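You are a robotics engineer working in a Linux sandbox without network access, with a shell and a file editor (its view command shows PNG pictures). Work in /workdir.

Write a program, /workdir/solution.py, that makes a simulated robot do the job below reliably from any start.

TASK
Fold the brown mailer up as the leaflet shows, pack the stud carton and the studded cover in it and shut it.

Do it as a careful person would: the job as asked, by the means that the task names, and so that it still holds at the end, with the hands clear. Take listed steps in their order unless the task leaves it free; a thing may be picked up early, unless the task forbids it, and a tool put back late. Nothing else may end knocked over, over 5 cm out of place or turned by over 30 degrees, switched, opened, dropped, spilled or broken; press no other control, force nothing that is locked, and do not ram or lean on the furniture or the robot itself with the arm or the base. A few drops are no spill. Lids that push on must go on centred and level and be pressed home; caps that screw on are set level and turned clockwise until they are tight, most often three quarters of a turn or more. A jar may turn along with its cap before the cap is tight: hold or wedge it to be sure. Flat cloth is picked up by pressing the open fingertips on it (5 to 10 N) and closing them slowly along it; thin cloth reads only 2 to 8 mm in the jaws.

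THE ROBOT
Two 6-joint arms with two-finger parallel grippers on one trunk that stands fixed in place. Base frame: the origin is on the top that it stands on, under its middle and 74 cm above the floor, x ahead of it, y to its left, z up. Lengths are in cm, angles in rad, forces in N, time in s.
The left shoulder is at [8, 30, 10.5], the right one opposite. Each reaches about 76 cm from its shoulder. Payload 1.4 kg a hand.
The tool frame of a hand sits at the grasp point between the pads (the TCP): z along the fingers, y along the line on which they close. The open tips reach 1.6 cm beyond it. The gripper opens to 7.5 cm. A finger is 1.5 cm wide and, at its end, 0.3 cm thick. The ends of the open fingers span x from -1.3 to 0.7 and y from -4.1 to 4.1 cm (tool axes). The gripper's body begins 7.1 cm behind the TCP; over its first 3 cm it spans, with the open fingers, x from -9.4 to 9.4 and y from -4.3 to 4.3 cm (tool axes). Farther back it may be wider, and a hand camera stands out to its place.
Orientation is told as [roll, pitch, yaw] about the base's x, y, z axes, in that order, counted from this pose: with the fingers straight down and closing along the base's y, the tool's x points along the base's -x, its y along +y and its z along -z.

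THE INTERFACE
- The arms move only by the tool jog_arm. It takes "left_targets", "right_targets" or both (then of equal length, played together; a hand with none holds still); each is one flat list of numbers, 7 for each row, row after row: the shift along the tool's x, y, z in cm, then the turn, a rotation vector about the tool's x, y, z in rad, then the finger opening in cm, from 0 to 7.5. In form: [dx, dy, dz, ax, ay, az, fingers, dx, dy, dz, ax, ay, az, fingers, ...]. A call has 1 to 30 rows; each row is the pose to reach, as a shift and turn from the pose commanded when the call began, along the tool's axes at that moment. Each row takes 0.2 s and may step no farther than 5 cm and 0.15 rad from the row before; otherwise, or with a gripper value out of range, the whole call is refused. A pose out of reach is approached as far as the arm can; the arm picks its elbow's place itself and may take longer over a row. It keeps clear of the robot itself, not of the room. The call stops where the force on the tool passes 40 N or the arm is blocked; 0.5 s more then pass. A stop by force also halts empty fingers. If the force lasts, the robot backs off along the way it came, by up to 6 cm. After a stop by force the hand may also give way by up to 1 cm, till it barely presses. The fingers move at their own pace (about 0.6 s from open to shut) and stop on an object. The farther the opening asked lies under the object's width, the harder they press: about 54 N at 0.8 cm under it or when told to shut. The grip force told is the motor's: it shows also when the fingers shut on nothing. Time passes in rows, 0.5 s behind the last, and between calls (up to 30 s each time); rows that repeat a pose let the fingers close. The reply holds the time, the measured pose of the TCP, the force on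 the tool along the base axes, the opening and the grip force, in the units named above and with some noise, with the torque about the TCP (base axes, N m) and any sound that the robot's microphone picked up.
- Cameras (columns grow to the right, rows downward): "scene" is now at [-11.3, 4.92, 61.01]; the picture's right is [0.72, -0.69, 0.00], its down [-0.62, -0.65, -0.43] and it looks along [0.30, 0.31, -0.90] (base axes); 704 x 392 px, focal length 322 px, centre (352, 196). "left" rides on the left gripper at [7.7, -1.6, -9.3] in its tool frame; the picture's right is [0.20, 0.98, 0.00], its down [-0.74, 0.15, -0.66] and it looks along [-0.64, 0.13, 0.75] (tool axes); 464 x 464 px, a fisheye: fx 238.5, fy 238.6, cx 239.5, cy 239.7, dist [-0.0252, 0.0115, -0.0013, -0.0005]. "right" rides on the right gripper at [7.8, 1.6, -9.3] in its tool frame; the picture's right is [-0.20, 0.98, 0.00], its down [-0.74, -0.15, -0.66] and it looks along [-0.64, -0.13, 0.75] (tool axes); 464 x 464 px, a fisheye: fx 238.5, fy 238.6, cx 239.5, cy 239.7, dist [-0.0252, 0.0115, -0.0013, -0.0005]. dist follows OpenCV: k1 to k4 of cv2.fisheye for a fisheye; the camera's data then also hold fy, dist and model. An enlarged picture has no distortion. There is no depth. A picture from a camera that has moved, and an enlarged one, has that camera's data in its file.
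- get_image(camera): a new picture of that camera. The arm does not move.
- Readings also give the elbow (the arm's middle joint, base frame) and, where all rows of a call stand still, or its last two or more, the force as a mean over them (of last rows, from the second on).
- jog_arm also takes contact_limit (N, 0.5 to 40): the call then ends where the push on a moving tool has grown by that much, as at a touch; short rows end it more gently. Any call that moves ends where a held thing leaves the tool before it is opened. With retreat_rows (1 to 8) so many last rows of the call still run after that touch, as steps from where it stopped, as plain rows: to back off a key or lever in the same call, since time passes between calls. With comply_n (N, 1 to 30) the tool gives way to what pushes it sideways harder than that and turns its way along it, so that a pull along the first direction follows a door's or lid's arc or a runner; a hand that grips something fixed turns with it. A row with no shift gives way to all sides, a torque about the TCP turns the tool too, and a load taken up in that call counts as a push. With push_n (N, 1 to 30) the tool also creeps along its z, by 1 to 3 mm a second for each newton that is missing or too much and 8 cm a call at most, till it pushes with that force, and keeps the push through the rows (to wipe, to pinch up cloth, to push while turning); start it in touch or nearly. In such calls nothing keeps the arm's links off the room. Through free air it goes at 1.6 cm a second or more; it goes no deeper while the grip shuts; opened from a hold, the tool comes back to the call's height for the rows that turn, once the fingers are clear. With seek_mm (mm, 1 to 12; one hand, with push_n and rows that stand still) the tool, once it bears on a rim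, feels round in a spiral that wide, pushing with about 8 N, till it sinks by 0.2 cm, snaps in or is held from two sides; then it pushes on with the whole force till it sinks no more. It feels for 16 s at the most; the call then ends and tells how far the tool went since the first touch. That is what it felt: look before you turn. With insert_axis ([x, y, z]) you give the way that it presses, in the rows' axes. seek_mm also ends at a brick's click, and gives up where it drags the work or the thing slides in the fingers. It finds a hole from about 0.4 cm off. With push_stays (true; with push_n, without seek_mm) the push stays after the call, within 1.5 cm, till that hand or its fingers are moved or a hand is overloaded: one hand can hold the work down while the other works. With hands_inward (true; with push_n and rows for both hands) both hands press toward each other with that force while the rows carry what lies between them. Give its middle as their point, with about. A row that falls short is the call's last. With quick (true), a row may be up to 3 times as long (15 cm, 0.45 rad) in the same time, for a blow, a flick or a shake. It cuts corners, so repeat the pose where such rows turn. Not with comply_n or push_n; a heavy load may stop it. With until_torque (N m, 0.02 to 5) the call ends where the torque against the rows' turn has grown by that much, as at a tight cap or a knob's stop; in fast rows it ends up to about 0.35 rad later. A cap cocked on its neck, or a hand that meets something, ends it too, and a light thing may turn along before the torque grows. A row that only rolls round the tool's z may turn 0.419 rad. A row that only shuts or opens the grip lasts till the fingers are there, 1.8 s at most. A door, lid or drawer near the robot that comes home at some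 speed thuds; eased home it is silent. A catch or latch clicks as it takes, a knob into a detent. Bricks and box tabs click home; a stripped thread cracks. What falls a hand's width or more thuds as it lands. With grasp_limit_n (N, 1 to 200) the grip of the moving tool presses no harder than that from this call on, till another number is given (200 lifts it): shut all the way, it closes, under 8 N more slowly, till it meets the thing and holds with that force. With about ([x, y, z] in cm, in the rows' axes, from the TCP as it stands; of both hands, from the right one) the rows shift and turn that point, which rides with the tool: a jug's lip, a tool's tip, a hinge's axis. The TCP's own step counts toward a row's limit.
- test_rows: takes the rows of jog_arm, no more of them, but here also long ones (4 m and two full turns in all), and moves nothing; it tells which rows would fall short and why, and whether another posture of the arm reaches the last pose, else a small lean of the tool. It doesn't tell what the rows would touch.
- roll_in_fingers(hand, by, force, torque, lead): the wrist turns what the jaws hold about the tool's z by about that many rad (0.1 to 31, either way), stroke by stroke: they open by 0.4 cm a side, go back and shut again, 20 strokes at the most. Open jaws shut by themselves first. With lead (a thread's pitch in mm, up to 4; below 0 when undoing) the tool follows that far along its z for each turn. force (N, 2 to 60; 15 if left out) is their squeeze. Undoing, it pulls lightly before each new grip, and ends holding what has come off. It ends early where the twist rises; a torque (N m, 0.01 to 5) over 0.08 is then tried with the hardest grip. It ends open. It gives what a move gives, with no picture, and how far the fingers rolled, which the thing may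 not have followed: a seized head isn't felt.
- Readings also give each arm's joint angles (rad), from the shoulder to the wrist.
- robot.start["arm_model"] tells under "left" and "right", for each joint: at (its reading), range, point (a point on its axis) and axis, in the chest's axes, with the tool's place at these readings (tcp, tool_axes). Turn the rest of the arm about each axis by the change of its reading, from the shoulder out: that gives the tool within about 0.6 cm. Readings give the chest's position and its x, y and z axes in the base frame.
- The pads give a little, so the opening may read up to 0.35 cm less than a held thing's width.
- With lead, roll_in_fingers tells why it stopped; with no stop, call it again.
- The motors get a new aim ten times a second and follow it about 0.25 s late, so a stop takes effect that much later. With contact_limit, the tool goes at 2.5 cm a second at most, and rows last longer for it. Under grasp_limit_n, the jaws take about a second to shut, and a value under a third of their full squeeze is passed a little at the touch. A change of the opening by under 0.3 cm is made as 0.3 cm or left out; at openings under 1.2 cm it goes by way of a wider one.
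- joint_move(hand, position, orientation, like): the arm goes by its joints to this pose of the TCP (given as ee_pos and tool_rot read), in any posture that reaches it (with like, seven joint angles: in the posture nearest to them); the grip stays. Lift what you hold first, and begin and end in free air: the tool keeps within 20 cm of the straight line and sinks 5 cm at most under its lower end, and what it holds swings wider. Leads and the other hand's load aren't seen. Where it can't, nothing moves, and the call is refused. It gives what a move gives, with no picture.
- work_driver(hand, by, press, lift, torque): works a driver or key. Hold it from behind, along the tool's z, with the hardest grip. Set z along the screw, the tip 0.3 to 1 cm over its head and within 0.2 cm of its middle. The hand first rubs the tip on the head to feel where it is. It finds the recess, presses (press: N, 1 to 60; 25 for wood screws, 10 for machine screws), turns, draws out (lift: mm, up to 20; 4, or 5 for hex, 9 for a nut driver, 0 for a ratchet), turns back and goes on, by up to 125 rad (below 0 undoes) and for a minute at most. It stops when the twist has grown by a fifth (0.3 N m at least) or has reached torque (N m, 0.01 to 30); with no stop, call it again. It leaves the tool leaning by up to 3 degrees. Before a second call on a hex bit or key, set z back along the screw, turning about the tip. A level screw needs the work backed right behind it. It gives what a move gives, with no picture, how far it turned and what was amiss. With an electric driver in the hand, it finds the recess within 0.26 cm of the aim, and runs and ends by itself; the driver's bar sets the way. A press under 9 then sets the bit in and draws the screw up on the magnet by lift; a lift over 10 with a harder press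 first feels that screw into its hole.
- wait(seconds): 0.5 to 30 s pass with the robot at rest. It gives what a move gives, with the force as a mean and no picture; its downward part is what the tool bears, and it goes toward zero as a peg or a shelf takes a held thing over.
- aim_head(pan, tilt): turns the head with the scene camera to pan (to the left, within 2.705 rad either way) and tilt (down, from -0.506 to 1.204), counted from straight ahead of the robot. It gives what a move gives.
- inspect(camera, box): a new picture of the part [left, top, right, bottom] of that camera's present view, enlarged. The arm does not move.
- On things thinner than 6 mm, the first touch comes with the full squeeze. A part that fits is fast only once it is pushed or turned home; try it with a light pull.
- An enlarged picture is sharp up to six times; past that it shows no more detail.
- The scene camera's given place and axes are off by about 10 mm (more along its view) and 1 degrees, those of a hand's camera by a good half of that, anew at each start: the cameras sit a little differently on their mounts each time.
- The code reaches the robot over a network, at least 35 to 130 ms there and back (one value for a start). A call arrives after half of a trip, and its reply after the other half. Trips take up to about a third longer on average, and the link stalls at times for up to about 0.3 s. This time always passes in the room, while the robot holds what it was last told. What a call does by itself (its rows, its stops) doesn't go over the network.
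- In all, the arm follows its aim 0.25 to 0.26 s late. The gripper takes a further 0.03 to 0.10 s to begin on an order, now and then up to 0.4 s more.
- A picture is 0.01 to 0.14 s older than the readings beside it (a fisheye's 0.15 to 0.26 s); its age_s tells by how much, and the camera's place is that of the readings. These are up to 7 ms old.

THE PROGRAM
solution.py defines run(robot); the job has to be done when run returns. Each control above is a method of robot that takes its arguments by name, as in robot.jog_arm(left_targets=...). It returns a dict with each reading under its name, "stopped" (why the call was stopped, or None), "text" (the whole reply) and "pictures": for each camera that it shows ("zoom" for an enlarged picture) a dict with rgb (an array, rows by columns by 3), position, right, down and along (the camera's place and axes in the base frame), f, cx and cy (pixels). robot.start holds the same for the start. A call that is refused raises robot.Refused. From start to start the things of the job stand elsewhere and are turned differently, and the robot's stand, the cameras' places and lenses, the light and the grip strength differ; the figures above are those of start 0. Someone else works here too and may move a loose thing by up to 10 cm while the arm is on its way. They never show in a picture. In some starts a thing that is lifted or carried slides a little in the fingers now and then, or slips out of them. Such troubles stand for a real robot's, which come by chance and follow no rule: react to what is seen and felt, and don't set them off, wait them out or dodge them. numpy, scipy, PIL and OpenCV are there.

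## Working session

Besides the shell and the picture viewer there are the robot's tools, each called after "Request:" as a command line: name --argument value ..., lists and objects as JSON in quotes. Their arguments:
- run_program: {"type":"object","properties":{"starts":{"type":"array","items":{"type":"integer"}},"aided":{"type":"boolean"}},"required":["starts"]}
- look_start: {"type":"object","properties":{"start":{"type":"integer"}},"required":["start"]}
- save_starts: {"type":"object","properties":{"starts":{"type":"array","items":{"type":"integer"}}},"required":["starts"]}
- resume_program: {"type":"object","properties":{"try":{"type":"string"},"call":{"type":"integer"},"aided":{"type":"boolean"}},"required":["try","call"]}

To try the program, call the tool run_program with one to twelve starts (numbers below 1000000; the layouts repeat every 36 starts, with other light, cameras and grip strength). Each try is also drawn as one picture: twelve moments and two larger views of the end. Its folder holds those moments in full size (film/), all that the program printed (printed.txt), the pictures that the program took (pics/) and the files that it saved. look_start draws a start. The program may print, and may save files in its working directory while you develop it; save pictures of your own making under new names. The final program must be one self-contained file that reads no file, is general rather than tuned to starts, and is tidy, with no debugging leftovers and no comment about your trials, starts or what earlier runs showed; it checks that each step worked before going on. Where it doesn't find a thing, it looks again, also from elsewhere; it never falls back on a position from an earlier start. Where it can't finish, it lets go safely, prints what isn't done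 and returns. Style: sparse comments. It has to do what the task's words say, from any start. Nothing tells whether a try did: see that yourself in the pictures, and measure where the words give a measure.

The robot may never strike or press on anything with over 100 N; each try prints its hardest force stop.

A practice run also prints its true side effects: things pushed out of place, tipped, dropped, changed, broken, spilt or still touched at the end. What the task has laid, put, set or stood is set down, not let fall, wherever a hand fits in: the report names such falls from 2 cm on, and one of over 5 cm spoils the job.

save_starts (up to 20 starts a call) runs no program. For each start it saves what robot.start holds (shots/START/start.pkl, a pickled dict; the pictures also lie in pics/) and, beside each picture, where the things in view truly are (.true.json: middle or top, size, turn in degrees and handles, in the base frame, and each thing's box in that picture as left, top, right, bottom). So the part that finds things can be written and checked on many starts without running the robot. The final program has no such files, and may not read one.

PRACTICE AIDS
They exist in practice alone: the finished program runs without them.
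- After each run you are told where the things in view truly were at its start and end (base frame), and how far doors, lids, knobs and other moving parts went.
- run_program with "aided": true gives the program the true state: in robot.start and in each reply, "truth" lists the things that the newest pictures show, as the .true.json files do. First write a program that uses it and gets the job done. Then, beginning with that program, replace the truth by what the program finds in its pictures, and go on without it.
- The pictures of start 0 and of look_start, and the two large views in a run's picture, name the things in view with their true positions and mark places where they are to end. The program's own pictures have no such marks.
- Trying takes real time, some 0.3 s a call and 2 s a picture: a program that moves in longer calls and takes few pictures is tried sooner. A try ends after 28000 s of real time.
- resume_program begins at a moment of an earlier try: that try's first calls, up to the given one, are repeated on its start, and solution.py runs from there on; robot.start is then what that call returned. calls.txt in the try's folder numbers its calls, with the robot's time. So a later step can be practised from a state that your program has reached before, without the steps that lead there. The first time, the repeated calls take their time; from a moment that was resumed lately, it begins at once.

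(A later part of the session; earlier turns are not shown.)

```bash
cd /workdir; ls; ls src dev; wc -l src/*.py dev/*.py; cat src/10_core.py
```

```text
dev
pics
runs
shots
solution.py
src
start0
states
viz
dev:
__pycache__
cal1.pkl
cal1.py
cal2.py
cal3.py
des.py
dry.py
fake.py
h.py
kin.py
last.sh
lib.py
mont.py
ov.py
rect.py
s_prep.py
short.py
sol.py
vis.py

src:
10_core.py
15_box.py
20_vision.py
40_job.py
50_fold.py
   317 src/10_core.py
    65 src/15_box.py
   124 src/20_vision.py
   144 src/40_job.py
   207 src/50_fold.py
    20 dev/cal1.py
    31 dev/cal2.py
    47 dev/cal3.py
    49 dev/des.py
     7 dev/dry.py
   134 dev/fake.py
    83 dev/h.py
    38 dev/kin.py
    91 dev/lib.py
    15 dev/mont.py
    13 dev/ov.py
    26 dev/rect.py
    11 dev/s_prep.py
     0 dev/short.py
   857 dev/sol.py
    56 dev/vis.py
  2335 total
"""Folds the roll-end mailer, packs the carton and the cover in it and shuts it."""
import re

import cv2
import numpy as np
from scipy.optimize import least_squares
from scipy.spatial.distance import cdist
from scipy.spatial.transform import Rotation

UP = np.array([0.0, 0.0, 1.0])
DOWN = np.diag([-1.0, 1.0, -1.0])
TIP = np.array([0.15, 0.0, 1.6])  # fingertips in the tool frame; all poses below are of this point
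JOINTS = [0, 1, 3, 4, 5, 6]
FRICTION_LAG = np.radians([0.25, 0.45, 0.6, 0.3, 0.45, 0.4])
OPEN = 7.5
TRUNK_RADIUS = 4.8
TOUCH = 0.4  # cm a row while meeting something hard
FINGER_BALLS = [(-0.25, 0.15, -0.5, 0.5), (-0.8, 0.3, -1.7, 0.9), (-0.5, 0.6, -3.5, 1.0), (-2.5, 0.6, -3.5, 1.0),
                (-4.3, 0.8, -5.2, 1.2), (-0.9, 1.0, -5.2, 1.4), (-1, 1.6, -7.2, 1.8), (-4, 1.6, -7.2, 1.7),
                (-7, 1.4, -7.5, 1.5), (-9.3, 1.4, -7.8, 1.4)]
HAND_BALLS = np.array([*((x, y, -9.5, 1.7) for x in (-1, -4.6, -8.3) for y in (-2.9, 0, 2.9)), (-8.5, 0, -11.5, 1.8),
                       (-4.6, 0, -12, 3.1), (-4.6, 0, -15, 3.1), (0, -0.6, -13.8, 1), (2.5, -0.9, -13.5, 1),
                       (5, -1.3, -13.1, 1), (8.2, -1.7, -12.4, 2.1)])


class Failed(Exception):
    pass


def turn(vector):
    return Rotation.from_rotvec(vector).as_matrix()


def turn_of(matrix):
    return Rotation.from_matrix(matrix).as_rotvec()


def rx(deg):
    return turn([np.radians(deg), 0, 0])


def ry(deg):
    return turn([0, np.radians(deg), 0])


def rz(deg):
    return turn([0, 0, np.radians(deg)])


def sin(deg):
    return np.sin(np.radians(deg))


def cos(deg):
    return np.cos(np.radians(deg))


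def bearing(v):
    return np.degrees(np.arctan2(v[1], v[0]))


def wrap(deg, period=360):
    return (deg + period / 2) % period - period / 2


def norm(v):
    return np.linalg.norm(v, axis=-1)


def unit(v):
    v = np.asarray(v, float)
    return v / (norm(v)[..., None] + 1e-12)


def vec(*values):
    return np.array(values, float)


def between(key, table):
    """Interpolates a table of rows of numbers."""
    return [np.interp(key, list(table), column) for column in zip(*table.values())]


class Arm:
    """Kinematics of one arm. `fit` holds joint offsets, base error and camera mount error."""

    PRIOR = np.r_[0.01, 0.01, 0.015, [0.035] * 3, 0.7, 0.7, 0.3, [0.012] * 3, [0.5] * 3, [0.008] * 3]

    def __init__(self, name, start):
        model, chest = start["arm_model"][name], np.array(start["chest position"])
        self.name = name
        self.side = 1 if name == "left" else -1
        self.zero = np.array(model["at"])[JOINTS]
        self.limits = np.array(model["range"])[JOINTS].T + [[0.02], [-0.02]]
        self.easy = np.clip(self.limits, [-1.3, -0.6, 0.8, -1.3, 0.5, -2], [1.3, 1.3, 2.8, 1.5, 2.6, 2])
        self.points = np.array(model["point"])[JOINTS] + chest
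        self.axes = unit(np.array(model["axis"])[JOINTS])
        self.R0 = turn(turn_of(np.array(model["tool_axes"]).T))
        self.p0 = np.array(model["tcp"]) + chest + self.R0 @ TIP
        self.base = self.points[0] * [1, 1, 0]
        self.fit = np.zeros(18)
        self.opening = OPEN
        self.sync(start)

    def angles(self, reply):
        return np.array(reply[self.name + "_joint angles"])[JOINTS]

    def reading(self, reply):
        R = Rotation.from_euler("xyz", reply[self.name + "_tool_rot"]).as_matrix() @ DOWN
        return np.array(reply[self.name + "_ee_pos"]) + R @ TIP, R

    def sync(self, reply):
        self.q = self.angles(reply)
        self.lead = np.zeros(6)
        self.commanded = self.reading(reply)

    def chain(self, q):
        R, t, points, axes = np.eye(3), np.zeros(3), [], []
        for point, axis, step in zip(self.points, self.axes, turn(self.axes * (q - self.zero)[:, None])):
            points.append(R @ point + t)
            axes.append(R @ axis)
            R = R @ step
            t = points[-1] - R @ point
        return R @ self.p0 + t, R @ self.R0, np.array(points), np.array(axes)

    def pose(self, q=None):
        p, R, _, _ = self.chain((self.q if q is None else q) + self.fit[:6])
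        lean = turn(self.fit[9:12])
        return lean @ (p - self.base) + self.base + self.fit[6:9], lean @ R

    def balls(self, q=None, opening=None):
        """The arm's shape as spheres: rows of x, y, z and radius."""
        p, R, (_, shoulder, elbow, wrist, _, roll), axes = self.chain((self.q if q is None else q) + self.fit[:6])
        knee = elbow + 0.06 * (wrist - elbow) + 0.22 * np.cross(wrist - elbow, axes[2])
        hub = roll + 3.7 * axes[5]
        half = (self.opening if opening is None else opening) / 2
        fingers = [(x, side * (y + half), z, r) for x, y, z, r in FINGER_BALLS for side in (1, -1)]
        hand = np.vstack([fingers, HAND_BALLS * [1, self.side, 1, 1]])
        hand[:, :3] = p + hand[:, :3] @ R.T
        links = [(shoulder, elbow, 3.8, 7), (elbow - 1.5 * axes[2], knee - axes[2], 4.2, 2),
                 (elbow + 1.5 * axes[2], knee + axes[2], 4.2, 2), (knee, wrist, 3.9, 8), (wrist, hub, 3.9, 3),
                 (hub, hub + 8 * axes[4], 3.7, 4)]
        balls = np.vstack([hand] + [np.linspace([*a, r], [*b, r], count) for a, b, r, count in links])
        return balls + [*self.fit[6:9], 0]

    def solve(self, p, R, q=None):
        """Joint readings at which the fingertips truly have this pose, and the miss in cm."""
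        lean = turn(self.fit[9:12]).T
        p, R = lean @ (p - self.base - self.fit[6:9]) + self.base, lean @ R
        if q is None:
            q = vec(-np.radians(bearing(p - self.base)), 0.4, 1.5, 1.0, 1.57, 0)
        for _ in range(40):
            at, At, points, axes = self.chain(q + self.fit[:6])
            miss = np.r_[p - at, 20 * turn_of(R @ At.T)]
            if norm(miss) < 0.01:
                break
            J = np.vstack([np.cross(axes, at - points).T, 20 * axes.T])
            step = J.T @ np.linalg.solve(J @ J.T + np.eye(6), miss)
            q = np.clip(q + step * min(1, 0.5 / np.abs(step).max()), *self.limits)
        return q, norm(miss)

    def line(self, q, goal, count):
        """Joint rows along the straight line from q to the goal pose."""
        p, R = self.pose(q)
        swing, rows = turn_of(R.T @ goal[1]), []
        for f in np.arange(1, count + 1) / count:
            q, miss = self.solve(p + f * (goal[0] - p), R @ turn(f * swing), q)
            if miss > 1.5:
                raise Failed(f"the {self.name} arm cannot reach {np.round(goal[0], 1)}")
            rows.append(q)
        return rows

    def targets(self, rows):
        """jog_arm numbers for these rows; each joint is led by what friction makes it lag."""
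        p0, R0 = self.commanded
        numbers = []
        for q, opening in rows:
            self.lead = np.clip(self.lead + 2 * (q - self.q), -FRICTION_LAG, FRICTION_LAG)
            self.q, self.opening = q, float(np.clip(opening, 0, OPEN))
            self.commanded = p, R = self.chain(q + self.lead)[:2]
            numbers += [*(R0.T @ (p - R @ TIP - p0) + TIP), *turn_of(R0.T @ R), self.opening]
        return [round(float(x), 5) for x in numbers]


class Rig:
    """Both arms and the cameras, in one calibrated frame."""

    HEAD_PRIOR = np.r_[1.5, 0.7, 0.7, [0.015] * 3]

    def __init__(self, robot):
        self.robot = robot
        self.last = robot.start
        self.left, self.right = self.arms = Arm("left", robot.start), Arm("right", robot.start)
        self.head_fit = np.zeros(6)

    def call(self, control, **arguments):
        reply = getattr(self.robot, control)(**arguments)
        self.last = {**self.last, **reply, "pictures": None}
        return reply

    def where(self, arm):
        return arm.pose(arm.angles(self.last))

    def gap(self, arm):
        return self.last[arm.name + "_opening"]

    def play(self, rows, hold=0, **options):
        """Plays {arm: [(joints, opening), ...]}. Card that shifts in the jaws stops a call; the rest then follows."""
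        total, done = max(len(r) for r in rows.values()) + hold, 0
        rows = {arm: r + r[-1:] * (total - len(r)) for arm, r in rows.items()}
        while done < total:
            targets = {arm.name + "_targets": arm.targets(r[done:done + 30]) for arm, r in rows.items()}
            reply = self.call("jog_arm", **targets, **options)
            stopped = reply["stopped"] or "out of reach" * ("out of reach" in reply["text"])
            if not stopped:
                done += 30
                continue
            for arm in rows:
                arm.sync(self.last)
            row = re.search(r"row (\d+).*left the tool", stopped)
            if not row:
                raise Failed(f"a move ended early ({stopped})")
            done += int(row[1])

    def go(self, ways, step=1.5, hold=0, **options):
        """Moves {arm: [(place, axes, opening[, step]), ...]} on straight lines, the arms in step."""
        rows = {arm: [(arm.q, arm.opening)] for arm in ways}
        for i in range(max(len(way) for way in ways.values())):
            goals = {arm: way[min(i, len(way) - 1)] for arm, way in ways.items()}
            count = 1
            for arm, goal in goals.items():
                p, R = arm.pose(rows[arm][-1][0])
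                pace = (*goal, step)[3]
                count = max(count, norm(goal[0] - p) / pace, abs(goal[2] - rows[arm][-1][1]) / (2 * pace),
                            norm(turn_of(R.T @ goal[1])) / min(0.1, 0.1 * pace))
            count = int(np.ceil(count - 0.01))
            for arm, goal in goals.items():
                q, opening = rows[arm][-1]
                rows[arm] += zip(arm.line(q, goal, count), np.linspace(opening, goal[2], count + 1)[1:])
        self.play({arm: r[1:] for arm, r in rows.items()}, hold, **options)

    def room(self, balls, others):
        """How far these spheres stay from other spheres, the table, the trunk and the leaflet."""
        trunk = norm(balls[:, :2]) - TRUNK_RADIUS
        nearest = np.min([(cdist(balls[:, :3], others[:, :3]) - others[:, 3]).min(1),
                          balls[:, 2], trunk, balls[:, 0] + 4 + 0.3 * balls[:, 2]], 0)
        return (nearest - balls[:, 3]).min()

    def joint_rows(self, arm, a, b):
        poses = [arm.pose(q) for q in np.linspace(a, b, 7)]
        count = max(max(norm(p - P) / 3.5, norm(turn_of(r.T @ R)) / 0.11) for (p, r), (P, R) in zip(poses, poses[1:]))
        return list(np.linspace(a, b, int(6 * count) + 2)[1:])

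    def route(self, arm, goal, opening):
        """Joint rows to the goal through free air, by way of other postures if need be."""
        other = self.right if arm is self.left else self.left
        others = np.vstack([other.balls() + [0, 0, 0, 1], self.obstacles()])

        def room(q):
            return min(self.room(arm.balls(q, width), others) for width in {opening, arm.opening})

        ends = [(q, room(q) - 0.3) for q in (arm.q, goal)]

        def free(a, b):
            count = int(np.abs(b - a).max() / 0.05) + 2
            postures = np.linspace(a, b, count)[np.argsort(np.arange(count) * 0.618 % 1)[::-1]]
            return all(room(q) > min(2, *(r + 3 * np.abs(q - end).max() for end, r in ends)) for q in postures)

        way, random = [arm.q, goal], np.random.default_rng(0)
        for spread in np.linspace(0.1, 0.9, 1500):
            if all(free(a, b) for a, b in zip(way, way[1:])):
                return [(q, opening) for a, b in zip(way, way[1:]) for q in self.joint_rows(arm, a, b)]
            shares = np.sort(random.uniform(0, 1, (1 + (spread > 0.25), 1)), 0)
            detour = random.normal(0, spread, 6) + random.normal(0, spread / 3, (len(shares), 6))
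            way = [arm.q, *np.clip(arm.q + shares * (goal - arm.q) + detour, *arm.easy), goal]
        raise Failed(f"no free way was found for the {arm.name} arm")

    def swing(self, goals):
        """Moves {arm: (place, axes, opening)} through free air, one arm after the other."""
        for arm, (p, R, opening, *_) in goals.items():
            q, miss = arm.solve(p, R)
            if miss > 1.5:
                raise Failed(f"the {arm.name} arm cannot reach {np.round(p, 1)}")
            if np.abs(q - arm.q).max() > 0.01 or opening != arm.opening:
                self.play({arm: self.route(arm, q, opening)})

    def shifted(self, arm, by, opening=None):
        p, R = arm.pose()
        return p + by, R, arm.opening if opening is None else opening

    def aim(self, point):
        offset = point - vec(-10, 0, 61)
        tilt = np.arctan2(-offset[2], norm(offset[:2]))
        self.call("aim_head", pan=float(np.radians(bearing(offset))), tilt=float(min(tilt, 1.2)))

    def picture(self, camera="scene", box=None):
        if box is None:
            data = self.call("get_image", camera=camera)["pictures"][camera]
        else:
            data = self.call("inspect", camera=camera, box=[int(b) for b in box])["pictures"]["zoom"]
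        view = View(data, camera, self.last)
        view.p, view.R = self.camera_pose(view)
        return view

    def camera_pose(self, view):
        p, R = view.told
        if view.camera == "scene":
            pan, tilt = np.degrees(view.reply["head pan, tilt"])
            head = rz(pan) @ ry(tilt)
            return p + head @ self.head_fit[:3], turn(head @ self.head_fit[3:]) @ R
        arm = getattr(self, view.camera)
        read_p, read_R = arm.reading(view.reply)
        true_p, true_R = arm.pose(arm.angles(view.reply))
        return (true_p + true_R @ (read_R.T @ (p - read_p) + arm.fit[12:15]),
                true_R @ turn(arm.fit[15:]) @ read_R.T @ R)
```

```bash
cd /workdir; cat src/15_box.py src/20_vision.py src/40_job.py
```

```text
THICK = 0.3


def blank_panels():
    """Name: parent, a point and the direction of its crease, and its outline on the flat blank.

    X runs from the floor's middle toward the lid, Y to the left. Paired panels are named (kind, side).
    """
    def both(*points):
        return [*points, *((x, -y) for x, y in points[::-1])]

    ear = [(12.05, 10.5), (11.8, 13.74), (10.46, 16.24), (6.88, 16.24), (6.48, 15.85), (6.48, 10.5)]
    panels = {
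        "floor": (None, (0, 0), (0, 1), both((-6.15, 10.83), (6.15, 10.83))),
        "front": ("floor", (-6.15, 0), (0, 1), both((-12.28, 10.5), (-6.15, 10.5))),
        "back": ("floor", (6.15, 0), (0, -1), both((6.15, 10.5), (12.24, 10.5))),
        "lid": ("back", (12.24, 0), (0, -1), both((12.24, 9.7), (24.26, 9.7))),
        "flap": ("lid", (24.26, 0), (0, -1), both((24.26, 9.22), (27.5, 9.22), (28.6, 8.93), (29.4, 8.12), (29.7, 7)))}
    for side in (1, -1):
        for kind, parent, y, outline in [
                ("front ear", "front", 10.5, [(-x, y) for x, y in ear]),
                ("back ear", "back", 10.5, ear),
                ("outer", "floor", 10.83, [(-6.24, 10.83), (-6.24, 16.94), (6.24, 16.94), (6.24, 10.83)]),
                ("top", ("outer", side), 16.94, [(-5.9, 16.94), (-5.9, 17.6), (5.9, 17.6), (5.9, 16.94)]),
                ("inner", ("top", side), 17.6, [(-5.88, 17.6), (-5.67, 23.5), (5.67, 23.5), (5.88, 17.6)]),
                ("wing", "lid", 9.7, [(12.6, 9.7), (12.75, 10.67), (13.35, 11.8), (14.25, 12.7), (15.9, 13.85),
                                      (17.65, 14.85), (21.8, 14.85), (23.62, 9.7)])]:
            panels[kind, side] = parent, (0, side * y), (side, 0), [(x, side * y) for x, y in outline]
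    return panels


PANELS = blank_panels()


def placed(points, place):
    """Points of a thing's own frame in the base frame; place is x, y and yaw in degrees."""
    return np.asarray(points, float) @ rz(place[2]).T + vec(place[0], place[1], 0)


def lifted(points, z=0.0):
    return np.c_[points, np.full(len(points), z)]


def panel_frames(place, folds):
    """For each panel the turn and shift that carry it from the flat blank to where it is."""
    frames = {None: (rz(place[2]), vec(place[0], place[1], 0))}
    turns = turn([np.radians(folds.get(name, 0)) * vec(*axis, 0) for name, (_, _, axis, _) in PANELS.items()])
    for (name, (parent, point, _, _)), step in zip(PANELS.items(), turns):
        (R, t), point = frames[parent], vec(*point, THICK / 2)
        frames[name] = R @ step, t + R @ (point - step @ point)
    return frames


def panel_points(outline, spacing=1.4):
    """Points that cover a convex outline."""
    outline = np.array(outline)
    rim = np.vstack([np.linspace(a, b, int(norm(b - a) / spacing) + 1, endpoint=False)
                     for a, b in zip(outline, np.roll(outline, -1, 0))])
    return lifted(np.vstack([rim + share * (rim.mean(0) - rim) for share in (0, 0.35, 0.7)]), THICK / 2)


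PANEL_POINTS = {name: panel_points(panel[3]) for name, panel in PANELS.items()}


class View:
    """A picture with its camera; the columns of R are right, down and along."""

    def __init__(self, data, camera, reply):
        self.camera, self.reply = camera, reply
        self.rgb = np.asarray(data["rgb"])
        self.told = np.array(data["position"]), turn(turn_of(np.c_[data["right"], data["down"], data["along"]]))
        self.p, self.R = self.told
        self.f = vec(data["f"], data.get("fy", data["f"]))
        self.centre = vec(data["cx"], data["cy"])
        self.dist = np.array(data["dist"]) if data.get("model") == "fisheye" else None
        colour = self.rgb.astype(np.float32) + 4
        self.light = colour.mean(2)
        warmth = np.log(colour[..., 0] / colour[..., 2])
        grey = (self.light > 70) & (self.light < 245) & (np.abs(warmth) < 0.25)
        self.warmth = warmth - (np.median(warmth[grey]) if grey.sum() > 500 else 0)
        self.card = np.clip(self.warmth / 0.4, 0, 1) * np.clip((self.light - 40) / 60, 0, 1)

    def project(self, points, nudge=np.zeros(6)):
        local = (points - self.p - nudge[:3]) @ turn(nudge[3:]) @ self.R
        if self.dist is None:
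            scale = 1 / np.maximum(local[..., 2], 1e-3)
        else:
            radius = norm(local[..., :2])
            angle = np.arctan2(radius, local[..., 2])
            scale = angle * np.polyval(np.r_[self.dist[::-1], 1], angle ** 2) / np.maximum(radius, 1e-9)
        return self.centre + self.f * local[..., :2] * scale[..., None]

    def sees(self, pixels, margin=1):
        return np.all((pixels > margin) & (pixels < np.array(self.rgb.shape[1::-1]) - margin), -1)


def sample(image, pixels):
    grid = np.clip(pixels - 0.5, -9, 9999).astype(np.float32)
    return cv2.remap(image, grid[..., 0], grid[..., 1], cv2.INTER_LINEAR)


# Half of the blank's outline: X from the floor's middle toward the lid, Y sideways.
OUTLINE = np.array([
    (-12.28, 1.05), (-12.28, 10.52), (-12.05, 10.52), (-11.8, 13.74), (-10.46, 16.24), (-6.88, 16.24),
    (-6.48, 15.85), (-6.24, 16.0), (-6.24, 16.94), (-5.9, 16.94), (-5.67, 23.5), (-4.5, 23.5), (-4.3, 23.8),
    (-2.3, 23.8), (-2.1, 23.5), (2.1, 23.5), (2.3, 23.8), (4.3, 23.8), (4.5, 23.5), (5.67, 23.5), (5.9, 16.94),
    (6.24, 16.94), (6.24, 16.0), (6.48, 15.85), (6.88, 16.24), (10.46, 16.24), (11.8, 13.74), (12.0, 10.7),
    (12.4, 10.6), (12.75, 10.67), (13.35, 11.8), (14.25, 12.7), (15.9, 13.85), (17.65, 14.85), (21.8, 14.85),
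    (23.62, 9.7), (24.26, 9.7), (24.4, 9.22), (27.5, 9.22), (28.6, 8.93), (29.4, 8.12), (29.7, 7.0), (29.7, 0)])
BLANK = np.vstack([OUTLINE, OUTLINE[::-1] * [1, -1]])


def rim_points(polygon, spacing=0.6):
    """Points along the longer sides of a clockwise polygon, with their outward normals."""
    points, normals = [], []
    for a, b in zip(polygon, polygon[1:]):
        count, along = int(norm(b - a) / spacing), unit(b - a)
        points += [a + (b - a) * (i + 0.5) / count for i in range(count)]
        normals += [(-along[1], along[0])] * count
    return np.array(points), np.array(normals)


def find_blank(views):
    """Rough place of the flat blank by matching its shape in a plan view, and the match's quality."""
    xs, ys = np.arange(-40, 90.0), np.arange(-95, 95.0)
    ground = np.dstack([*np.meshgrid(xs, ys), np.full((len(ys), len(xs)), THICK)])
    votes = np.zeros(ground.shape[:2], np.float32)
    for view in views:
        pixels = view.project(ground)
        votes += (sample(view.light, pixels) > 70) * np.sign(sample(view.card, pixels) - 0.5)
    votes = np.clip(votes, -0.5, 1)
    best = 0, 0, None
    for yaw in range(0, 360, 3):
        shape = np.zeros((71, 71), np.uint8)
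        corners = placed(lifted(BLANK), (35, 35, yaw))[:, :2]
        cv2.fillPoly(shape, [np.int32(corners * 16)], 1, shift=4)
        pattern = 2 * np.float32(shape) - cv2.dilate(shape, np.ones((7, 7), np.uint8))
        _, score, _, (i, j) = cv2.minMaxLoc(cv2.matchTemplate(votes, pattern / int(shape.sum()), cv2.TM_CCORR))
        if score > best[0]:
            visible = (votes[j:j + 71, i:i + 71][shape > 0] != 0).mean()
            best = score, score / max(visible, 0.6), vec(xs[i + 35], ys[j + 35], yaw)
    return best[1:]


def card_edges(view, points, normals, nudge, reach):
    """Where the card ends in the picture, searched across each given piece of its edge."""
    pixels = view.project(points, nudge)
    along = unit(view.project(points + 0.05 * np.cross(normals, UP), nudge) - pixels)
    across = along[:, ::-1] * [1, -1]
    across *= np.sign(((view.project(points + 0.05 * normals, nudge) - pixels) * across).sum(1))[:, None]
    steps = np.arange(-reach - 3, reach + 3.01, 0.5)
    lines = pixels[:, None] + steps[:, None] * across[:, None]
    drop = cv2.filter2D(sample(view.card, lines), -1, np.float32([[1, 1, 1, 1, 0, -1, -1, -1, -1]]) / 4)[:, 6:-6]
    steps = steps[6:-6]
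    score = drop * (sample(view.light, lines)[:, 12:] > 65) * (1 - 0.3 * np.abs(steps) / reach)
    rows, i = np.arange(len(points)), score.argmax(1)
    good = (score[rows, i] > 0.45) & (i > 0) & (i < len(steps) - 1)
    i = np.clip(i, 1, len(steps) - 2)
    a, b, c = drop[rows, i - 1], drop[rows, i], drop[rows, i + 1]
    offset = steps[i] + 0.5 * np.clip(0.5 * (a - c) / np.minimum(a - 2 * b + c, -1e-6), -1, 1)
    return pixels + offset[:, None] * across, across, good


def sight_blank(view, place, reaches=(30, 20, 10, 5, 3, 3)):
    """The camera's pose in the flat blank's frame, with a weight matrix; None if it shows too little."""
    points, normals = rim_points(BLANK)
    points, normals = placed(lifted(points, THICK), place), lifted(normals) @ rz(place[2]).T
    points[:, 2] -= 0.6 * THICK * (((view.p - points) * normals).sum(1) > 0)
    nudge = np.zeros(6)
    for reach in reaches:
        found, across, good = card_edges(view, points, normals, nudge, reach)
        if good.sum() < 60:
            return None

        def misses(x):
            return np.r_[((view.project(points[good], x) - found[good]) * across[good]).sum(1),
                         x * np.repeat([0.1, 1], 3) * reach]

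        fit = least_squares(misses, nudge, loss="cauchy", f_scale=max(0.5, reach / 6))
        nudge = fit.x
    if np.median(np.abs(fit.fun)) > 0.5:
        return None
    back = rz(-place[2])
    spread = np.linalg.inv(fit.jac.T @ fit.jac) + np.diag(np.repeat([0.04, 0.0015], 3) ** 2)
    weight = np.linalg.inv(np.linalg.cholesky(spread)) @ np.kron(np.eye(2), back.T)
    return back @ (view.p + nudge[:3] - vec(*place[:2], 0)), back @ turn(nudge[3:]) @ view.R, weight


WORK_PLACE = vec(25.5, 0)


def upright(heading, lean=0.0, toward=0.0):
    """Fingers down with the camera looking along `heading`, the wrist leaning `lean` degrees `toward` a bearing."""
    return turn(np.radians(lean) * vec(-sin(toward), cos(toward), 0)) @ rz(heading) @ DOWN


def hand_hull(p, R):
    corners = [(x, y * side, z) for x, y, z in [(0, 4.1, 0), (-4.8, 4.3, -4.2), (-9.5, 4.3, -6.8), (9.3, 3.6, -9.9)]
               for side in (1, -1)]
    return p + np.array(corners) @ R.T


class Job(Rig):
    def __init__(self, robot):
        super().__init__(robot)
        self.places = []     # where the flat blank has lain
        self.sightings = []  # (view, index into places, camera pose on the blank)
        self.box = None
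        self.folds = {}      # crease angles by panel
        self.grips = {}      # where each hand holds the box
        self.things = {}     # places of what is to be packed

    def obstacles(self):
        balls = [vec(0, 0, 0, 0)[None]]
        if self.box is not None:
            frames = panel_frames(self.box, self.folds)
            balls += [lifted(points @ frames[name][0].T + frames[name][1], 0.2) for name, points in PANEL_POINTS.items()]
        return np.vstack(balls)

    def rest_pose(self, arm):
        return vec(26, 46 * arm.side, 13), upright(20 * arm.side), OPEN

    def note_blank(self, view):
        sighting = sight_blank(view, self.places[-1])
        if sighting:
            self.sightings.append((view, len(self.places) - 1, sighting))
        return sighting is not None

    def calibrate(self):
        """Fits the arms, the cameras and the blank's places to all sightings of the flat blank."""
        prior = np.r_[Arm.PRIOR, Arm.PRIOR, self.HEAD_PRIOR]

        def misses(x):
            self.left.fit, self.right.fit, self.head_fit = np.split(x[:42] * prior, [18, 36])
            self.places = list(x[42:].reshape(-1, 3).copy())
            out = [x[:42]]
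            for view, index, (p, R, weight) in self.sightings:
                place = self.places[index]
                at, At = self.camera_pose(view)
                back = rz(-place[2])
                out.append(weight @ np.r_[back @ (at - vec(*place[:2], 0)) - p, turn_of(back @ At @ R.T)])
            return np.concatenate(out)

        guess = np.r_[np.r_[self.left.fit, self.right.fit, self.head_fit] / prior, np.ravel(self.places)]
        self.res = misses(least_squares(misses, guess, loss="soft_l1", f_scale=2, ftol=1e-3, max_nfev=12).x)
        self.box = self.places[-1]

    def locate_blank(self):
        """Finds the flat blank with the head camera, near its last place first."""
        spots = [vec(20, 25, 0), vec(20, -25, 0), vec(30, 0, 0), vec(15, 55, 0), vec(15, -55, 0)]
        if self.box is not None:
            spots.insert(0, placed((6, 0, 0), self.box))
        views = []
        for spot in spots:
            self.aim(spot)
            views.append(self.picture())
            score, place = find_blank(views)
            self.log("blank", score, place)
            if score > 0.8:
                self.places.append(place)
                if sum(self.note_blank(view) for view in views):
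                    return self.calibrate()
                self.places.pop()
        raise Failed("the flat mailer was not found")

    def rest(self, *arms):
        self.swing({arm: self.rest_pose(arm) for arm in arms or self.arms})

    def survey(self, arm, count):
        """Looks at the flat blank with a hand camera from varied postures."""
        random, middle = np.random.default_rng(len(self.sightings)), placed((4, 0, 0), self.box)
        for _ in range(3000):
            p = middle + random.uniform([-12, -30, 7], [16, 30, 14])
            R = upright(bearing(middle - p) + random.uniform(-50, 50), random.uniform(0, 55), random.uniform(0, 360))
            eye, sight = p + R @ [7.5, 0, -11], R @ [-0.64, 0, 0.77]
            if unit(middle - eye) @ sight < cos(30) or not 15 < norm(p - arm.base) < 42:
                continue
            q, miss = arm.solve(p, R)
            if miss > 0.05 or not 0.5 < np.abs(q - arm.q).max() < 1.8:
                continue
            swept = np.vstack([hand_hull(*arm.pose(x)) for x in np.linspace(arm.q, q, 8)])
            if swept[:, 2].min() < 4.5 or swept[:, 0].min() < 9 or norm((swept - arm.base)[:, :2]).min() < 10:
                continue
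            self.swing({arm: (p, R, OPEN)})
            self.call("wait", seconds=0.5)
            self.note_blank(self.picture(arm.name))
            count -= 1
            if not count:
                break
        self.go({arm: [self.shifted(arm, 2 * UP)]})
        self.rest(arm)

    def drag(self, touches, goal):
        """Slides the blank toward a place, pressing on it at {arm: point of the blank}."""
        def at(arm, place, z, step=1.5):
            p = placed(touches[arm], place) + z * UP
            return p, upright(0.7 * bearing(p - arm.base)), 0, step

        self.swing({arm: at(arm, self.box, 5) for arm in touches})
        self.go({arm: [at(arm, self.box, 1), at(arm, self.box, -0.7, TOUCH),
                       *(at(arm, place, -0.7) for place in np.linspace(self.box, goal, 7)[1:])] for arm in touches})
        for _ in range(2):  # friction makes the soft arms trail
            self.go({arm: [self.shifted(arm, np.clip((at(arm, goal, 0)[0] - self.where(arm)[0]) * [1, 1, 0], -3, 3))]
                     for arm in touches})
            for arm in touches: self.rep(arm)
        self.go({arm: [at(arm, goal, -0.7), at(arm, goal, 5)] for arm in touches})
        self.rest(*touches)
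        self.box = goal
        self.locate_blank()
        self.show(f"{goal} {self.box}")

    def square_blank(self):
        """Brings the blank between the arms, lid away. Strokes overshoot, as the fingers slip and trail."""
        spots = [vec(x, y, 0) * side for x, y in [(9.3, 12.3), (0, 14.5), (-9.3, 12.3)] for side in (1, -1)]
        for _ in range(16):
            x, y, yaw = self.box
            swing = wrap(-yaw - 100) + 100
            shift = WORK_PLACE - self.box[:2]
            if norm(shift) < 1.5 and abs(swing) < 5:
                return
            if norm(shift) > 5:
                shift[1] *= shift[0] < 4  # first out from the leaflet's foot
                shift = 1.1 * shift + 1.5 * unit(shift)
                self.drag({self.left if y > 0 else self.right: (3, 0, 0)}, self.box + [*shift, 0])
                continue
            swing = np.clip(1.3 * swing + np.clip(3 * swing, -10, 10), -100, 100)
            spot = min(spots, key=lambda p: abs(wrap(bearing(p) + yaw + 0.2 * swing - 90)))
            begin = wrap(bearing(spot) + yaw - 90)
            self.drag({arm: arm.side * spot for arm in self.arms},
                      self.box + [*(1.5 * shift), np.clip(swing, -72 - begin, 72 - begin)])
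        raise Failed("the mailer could not be laid square")
```

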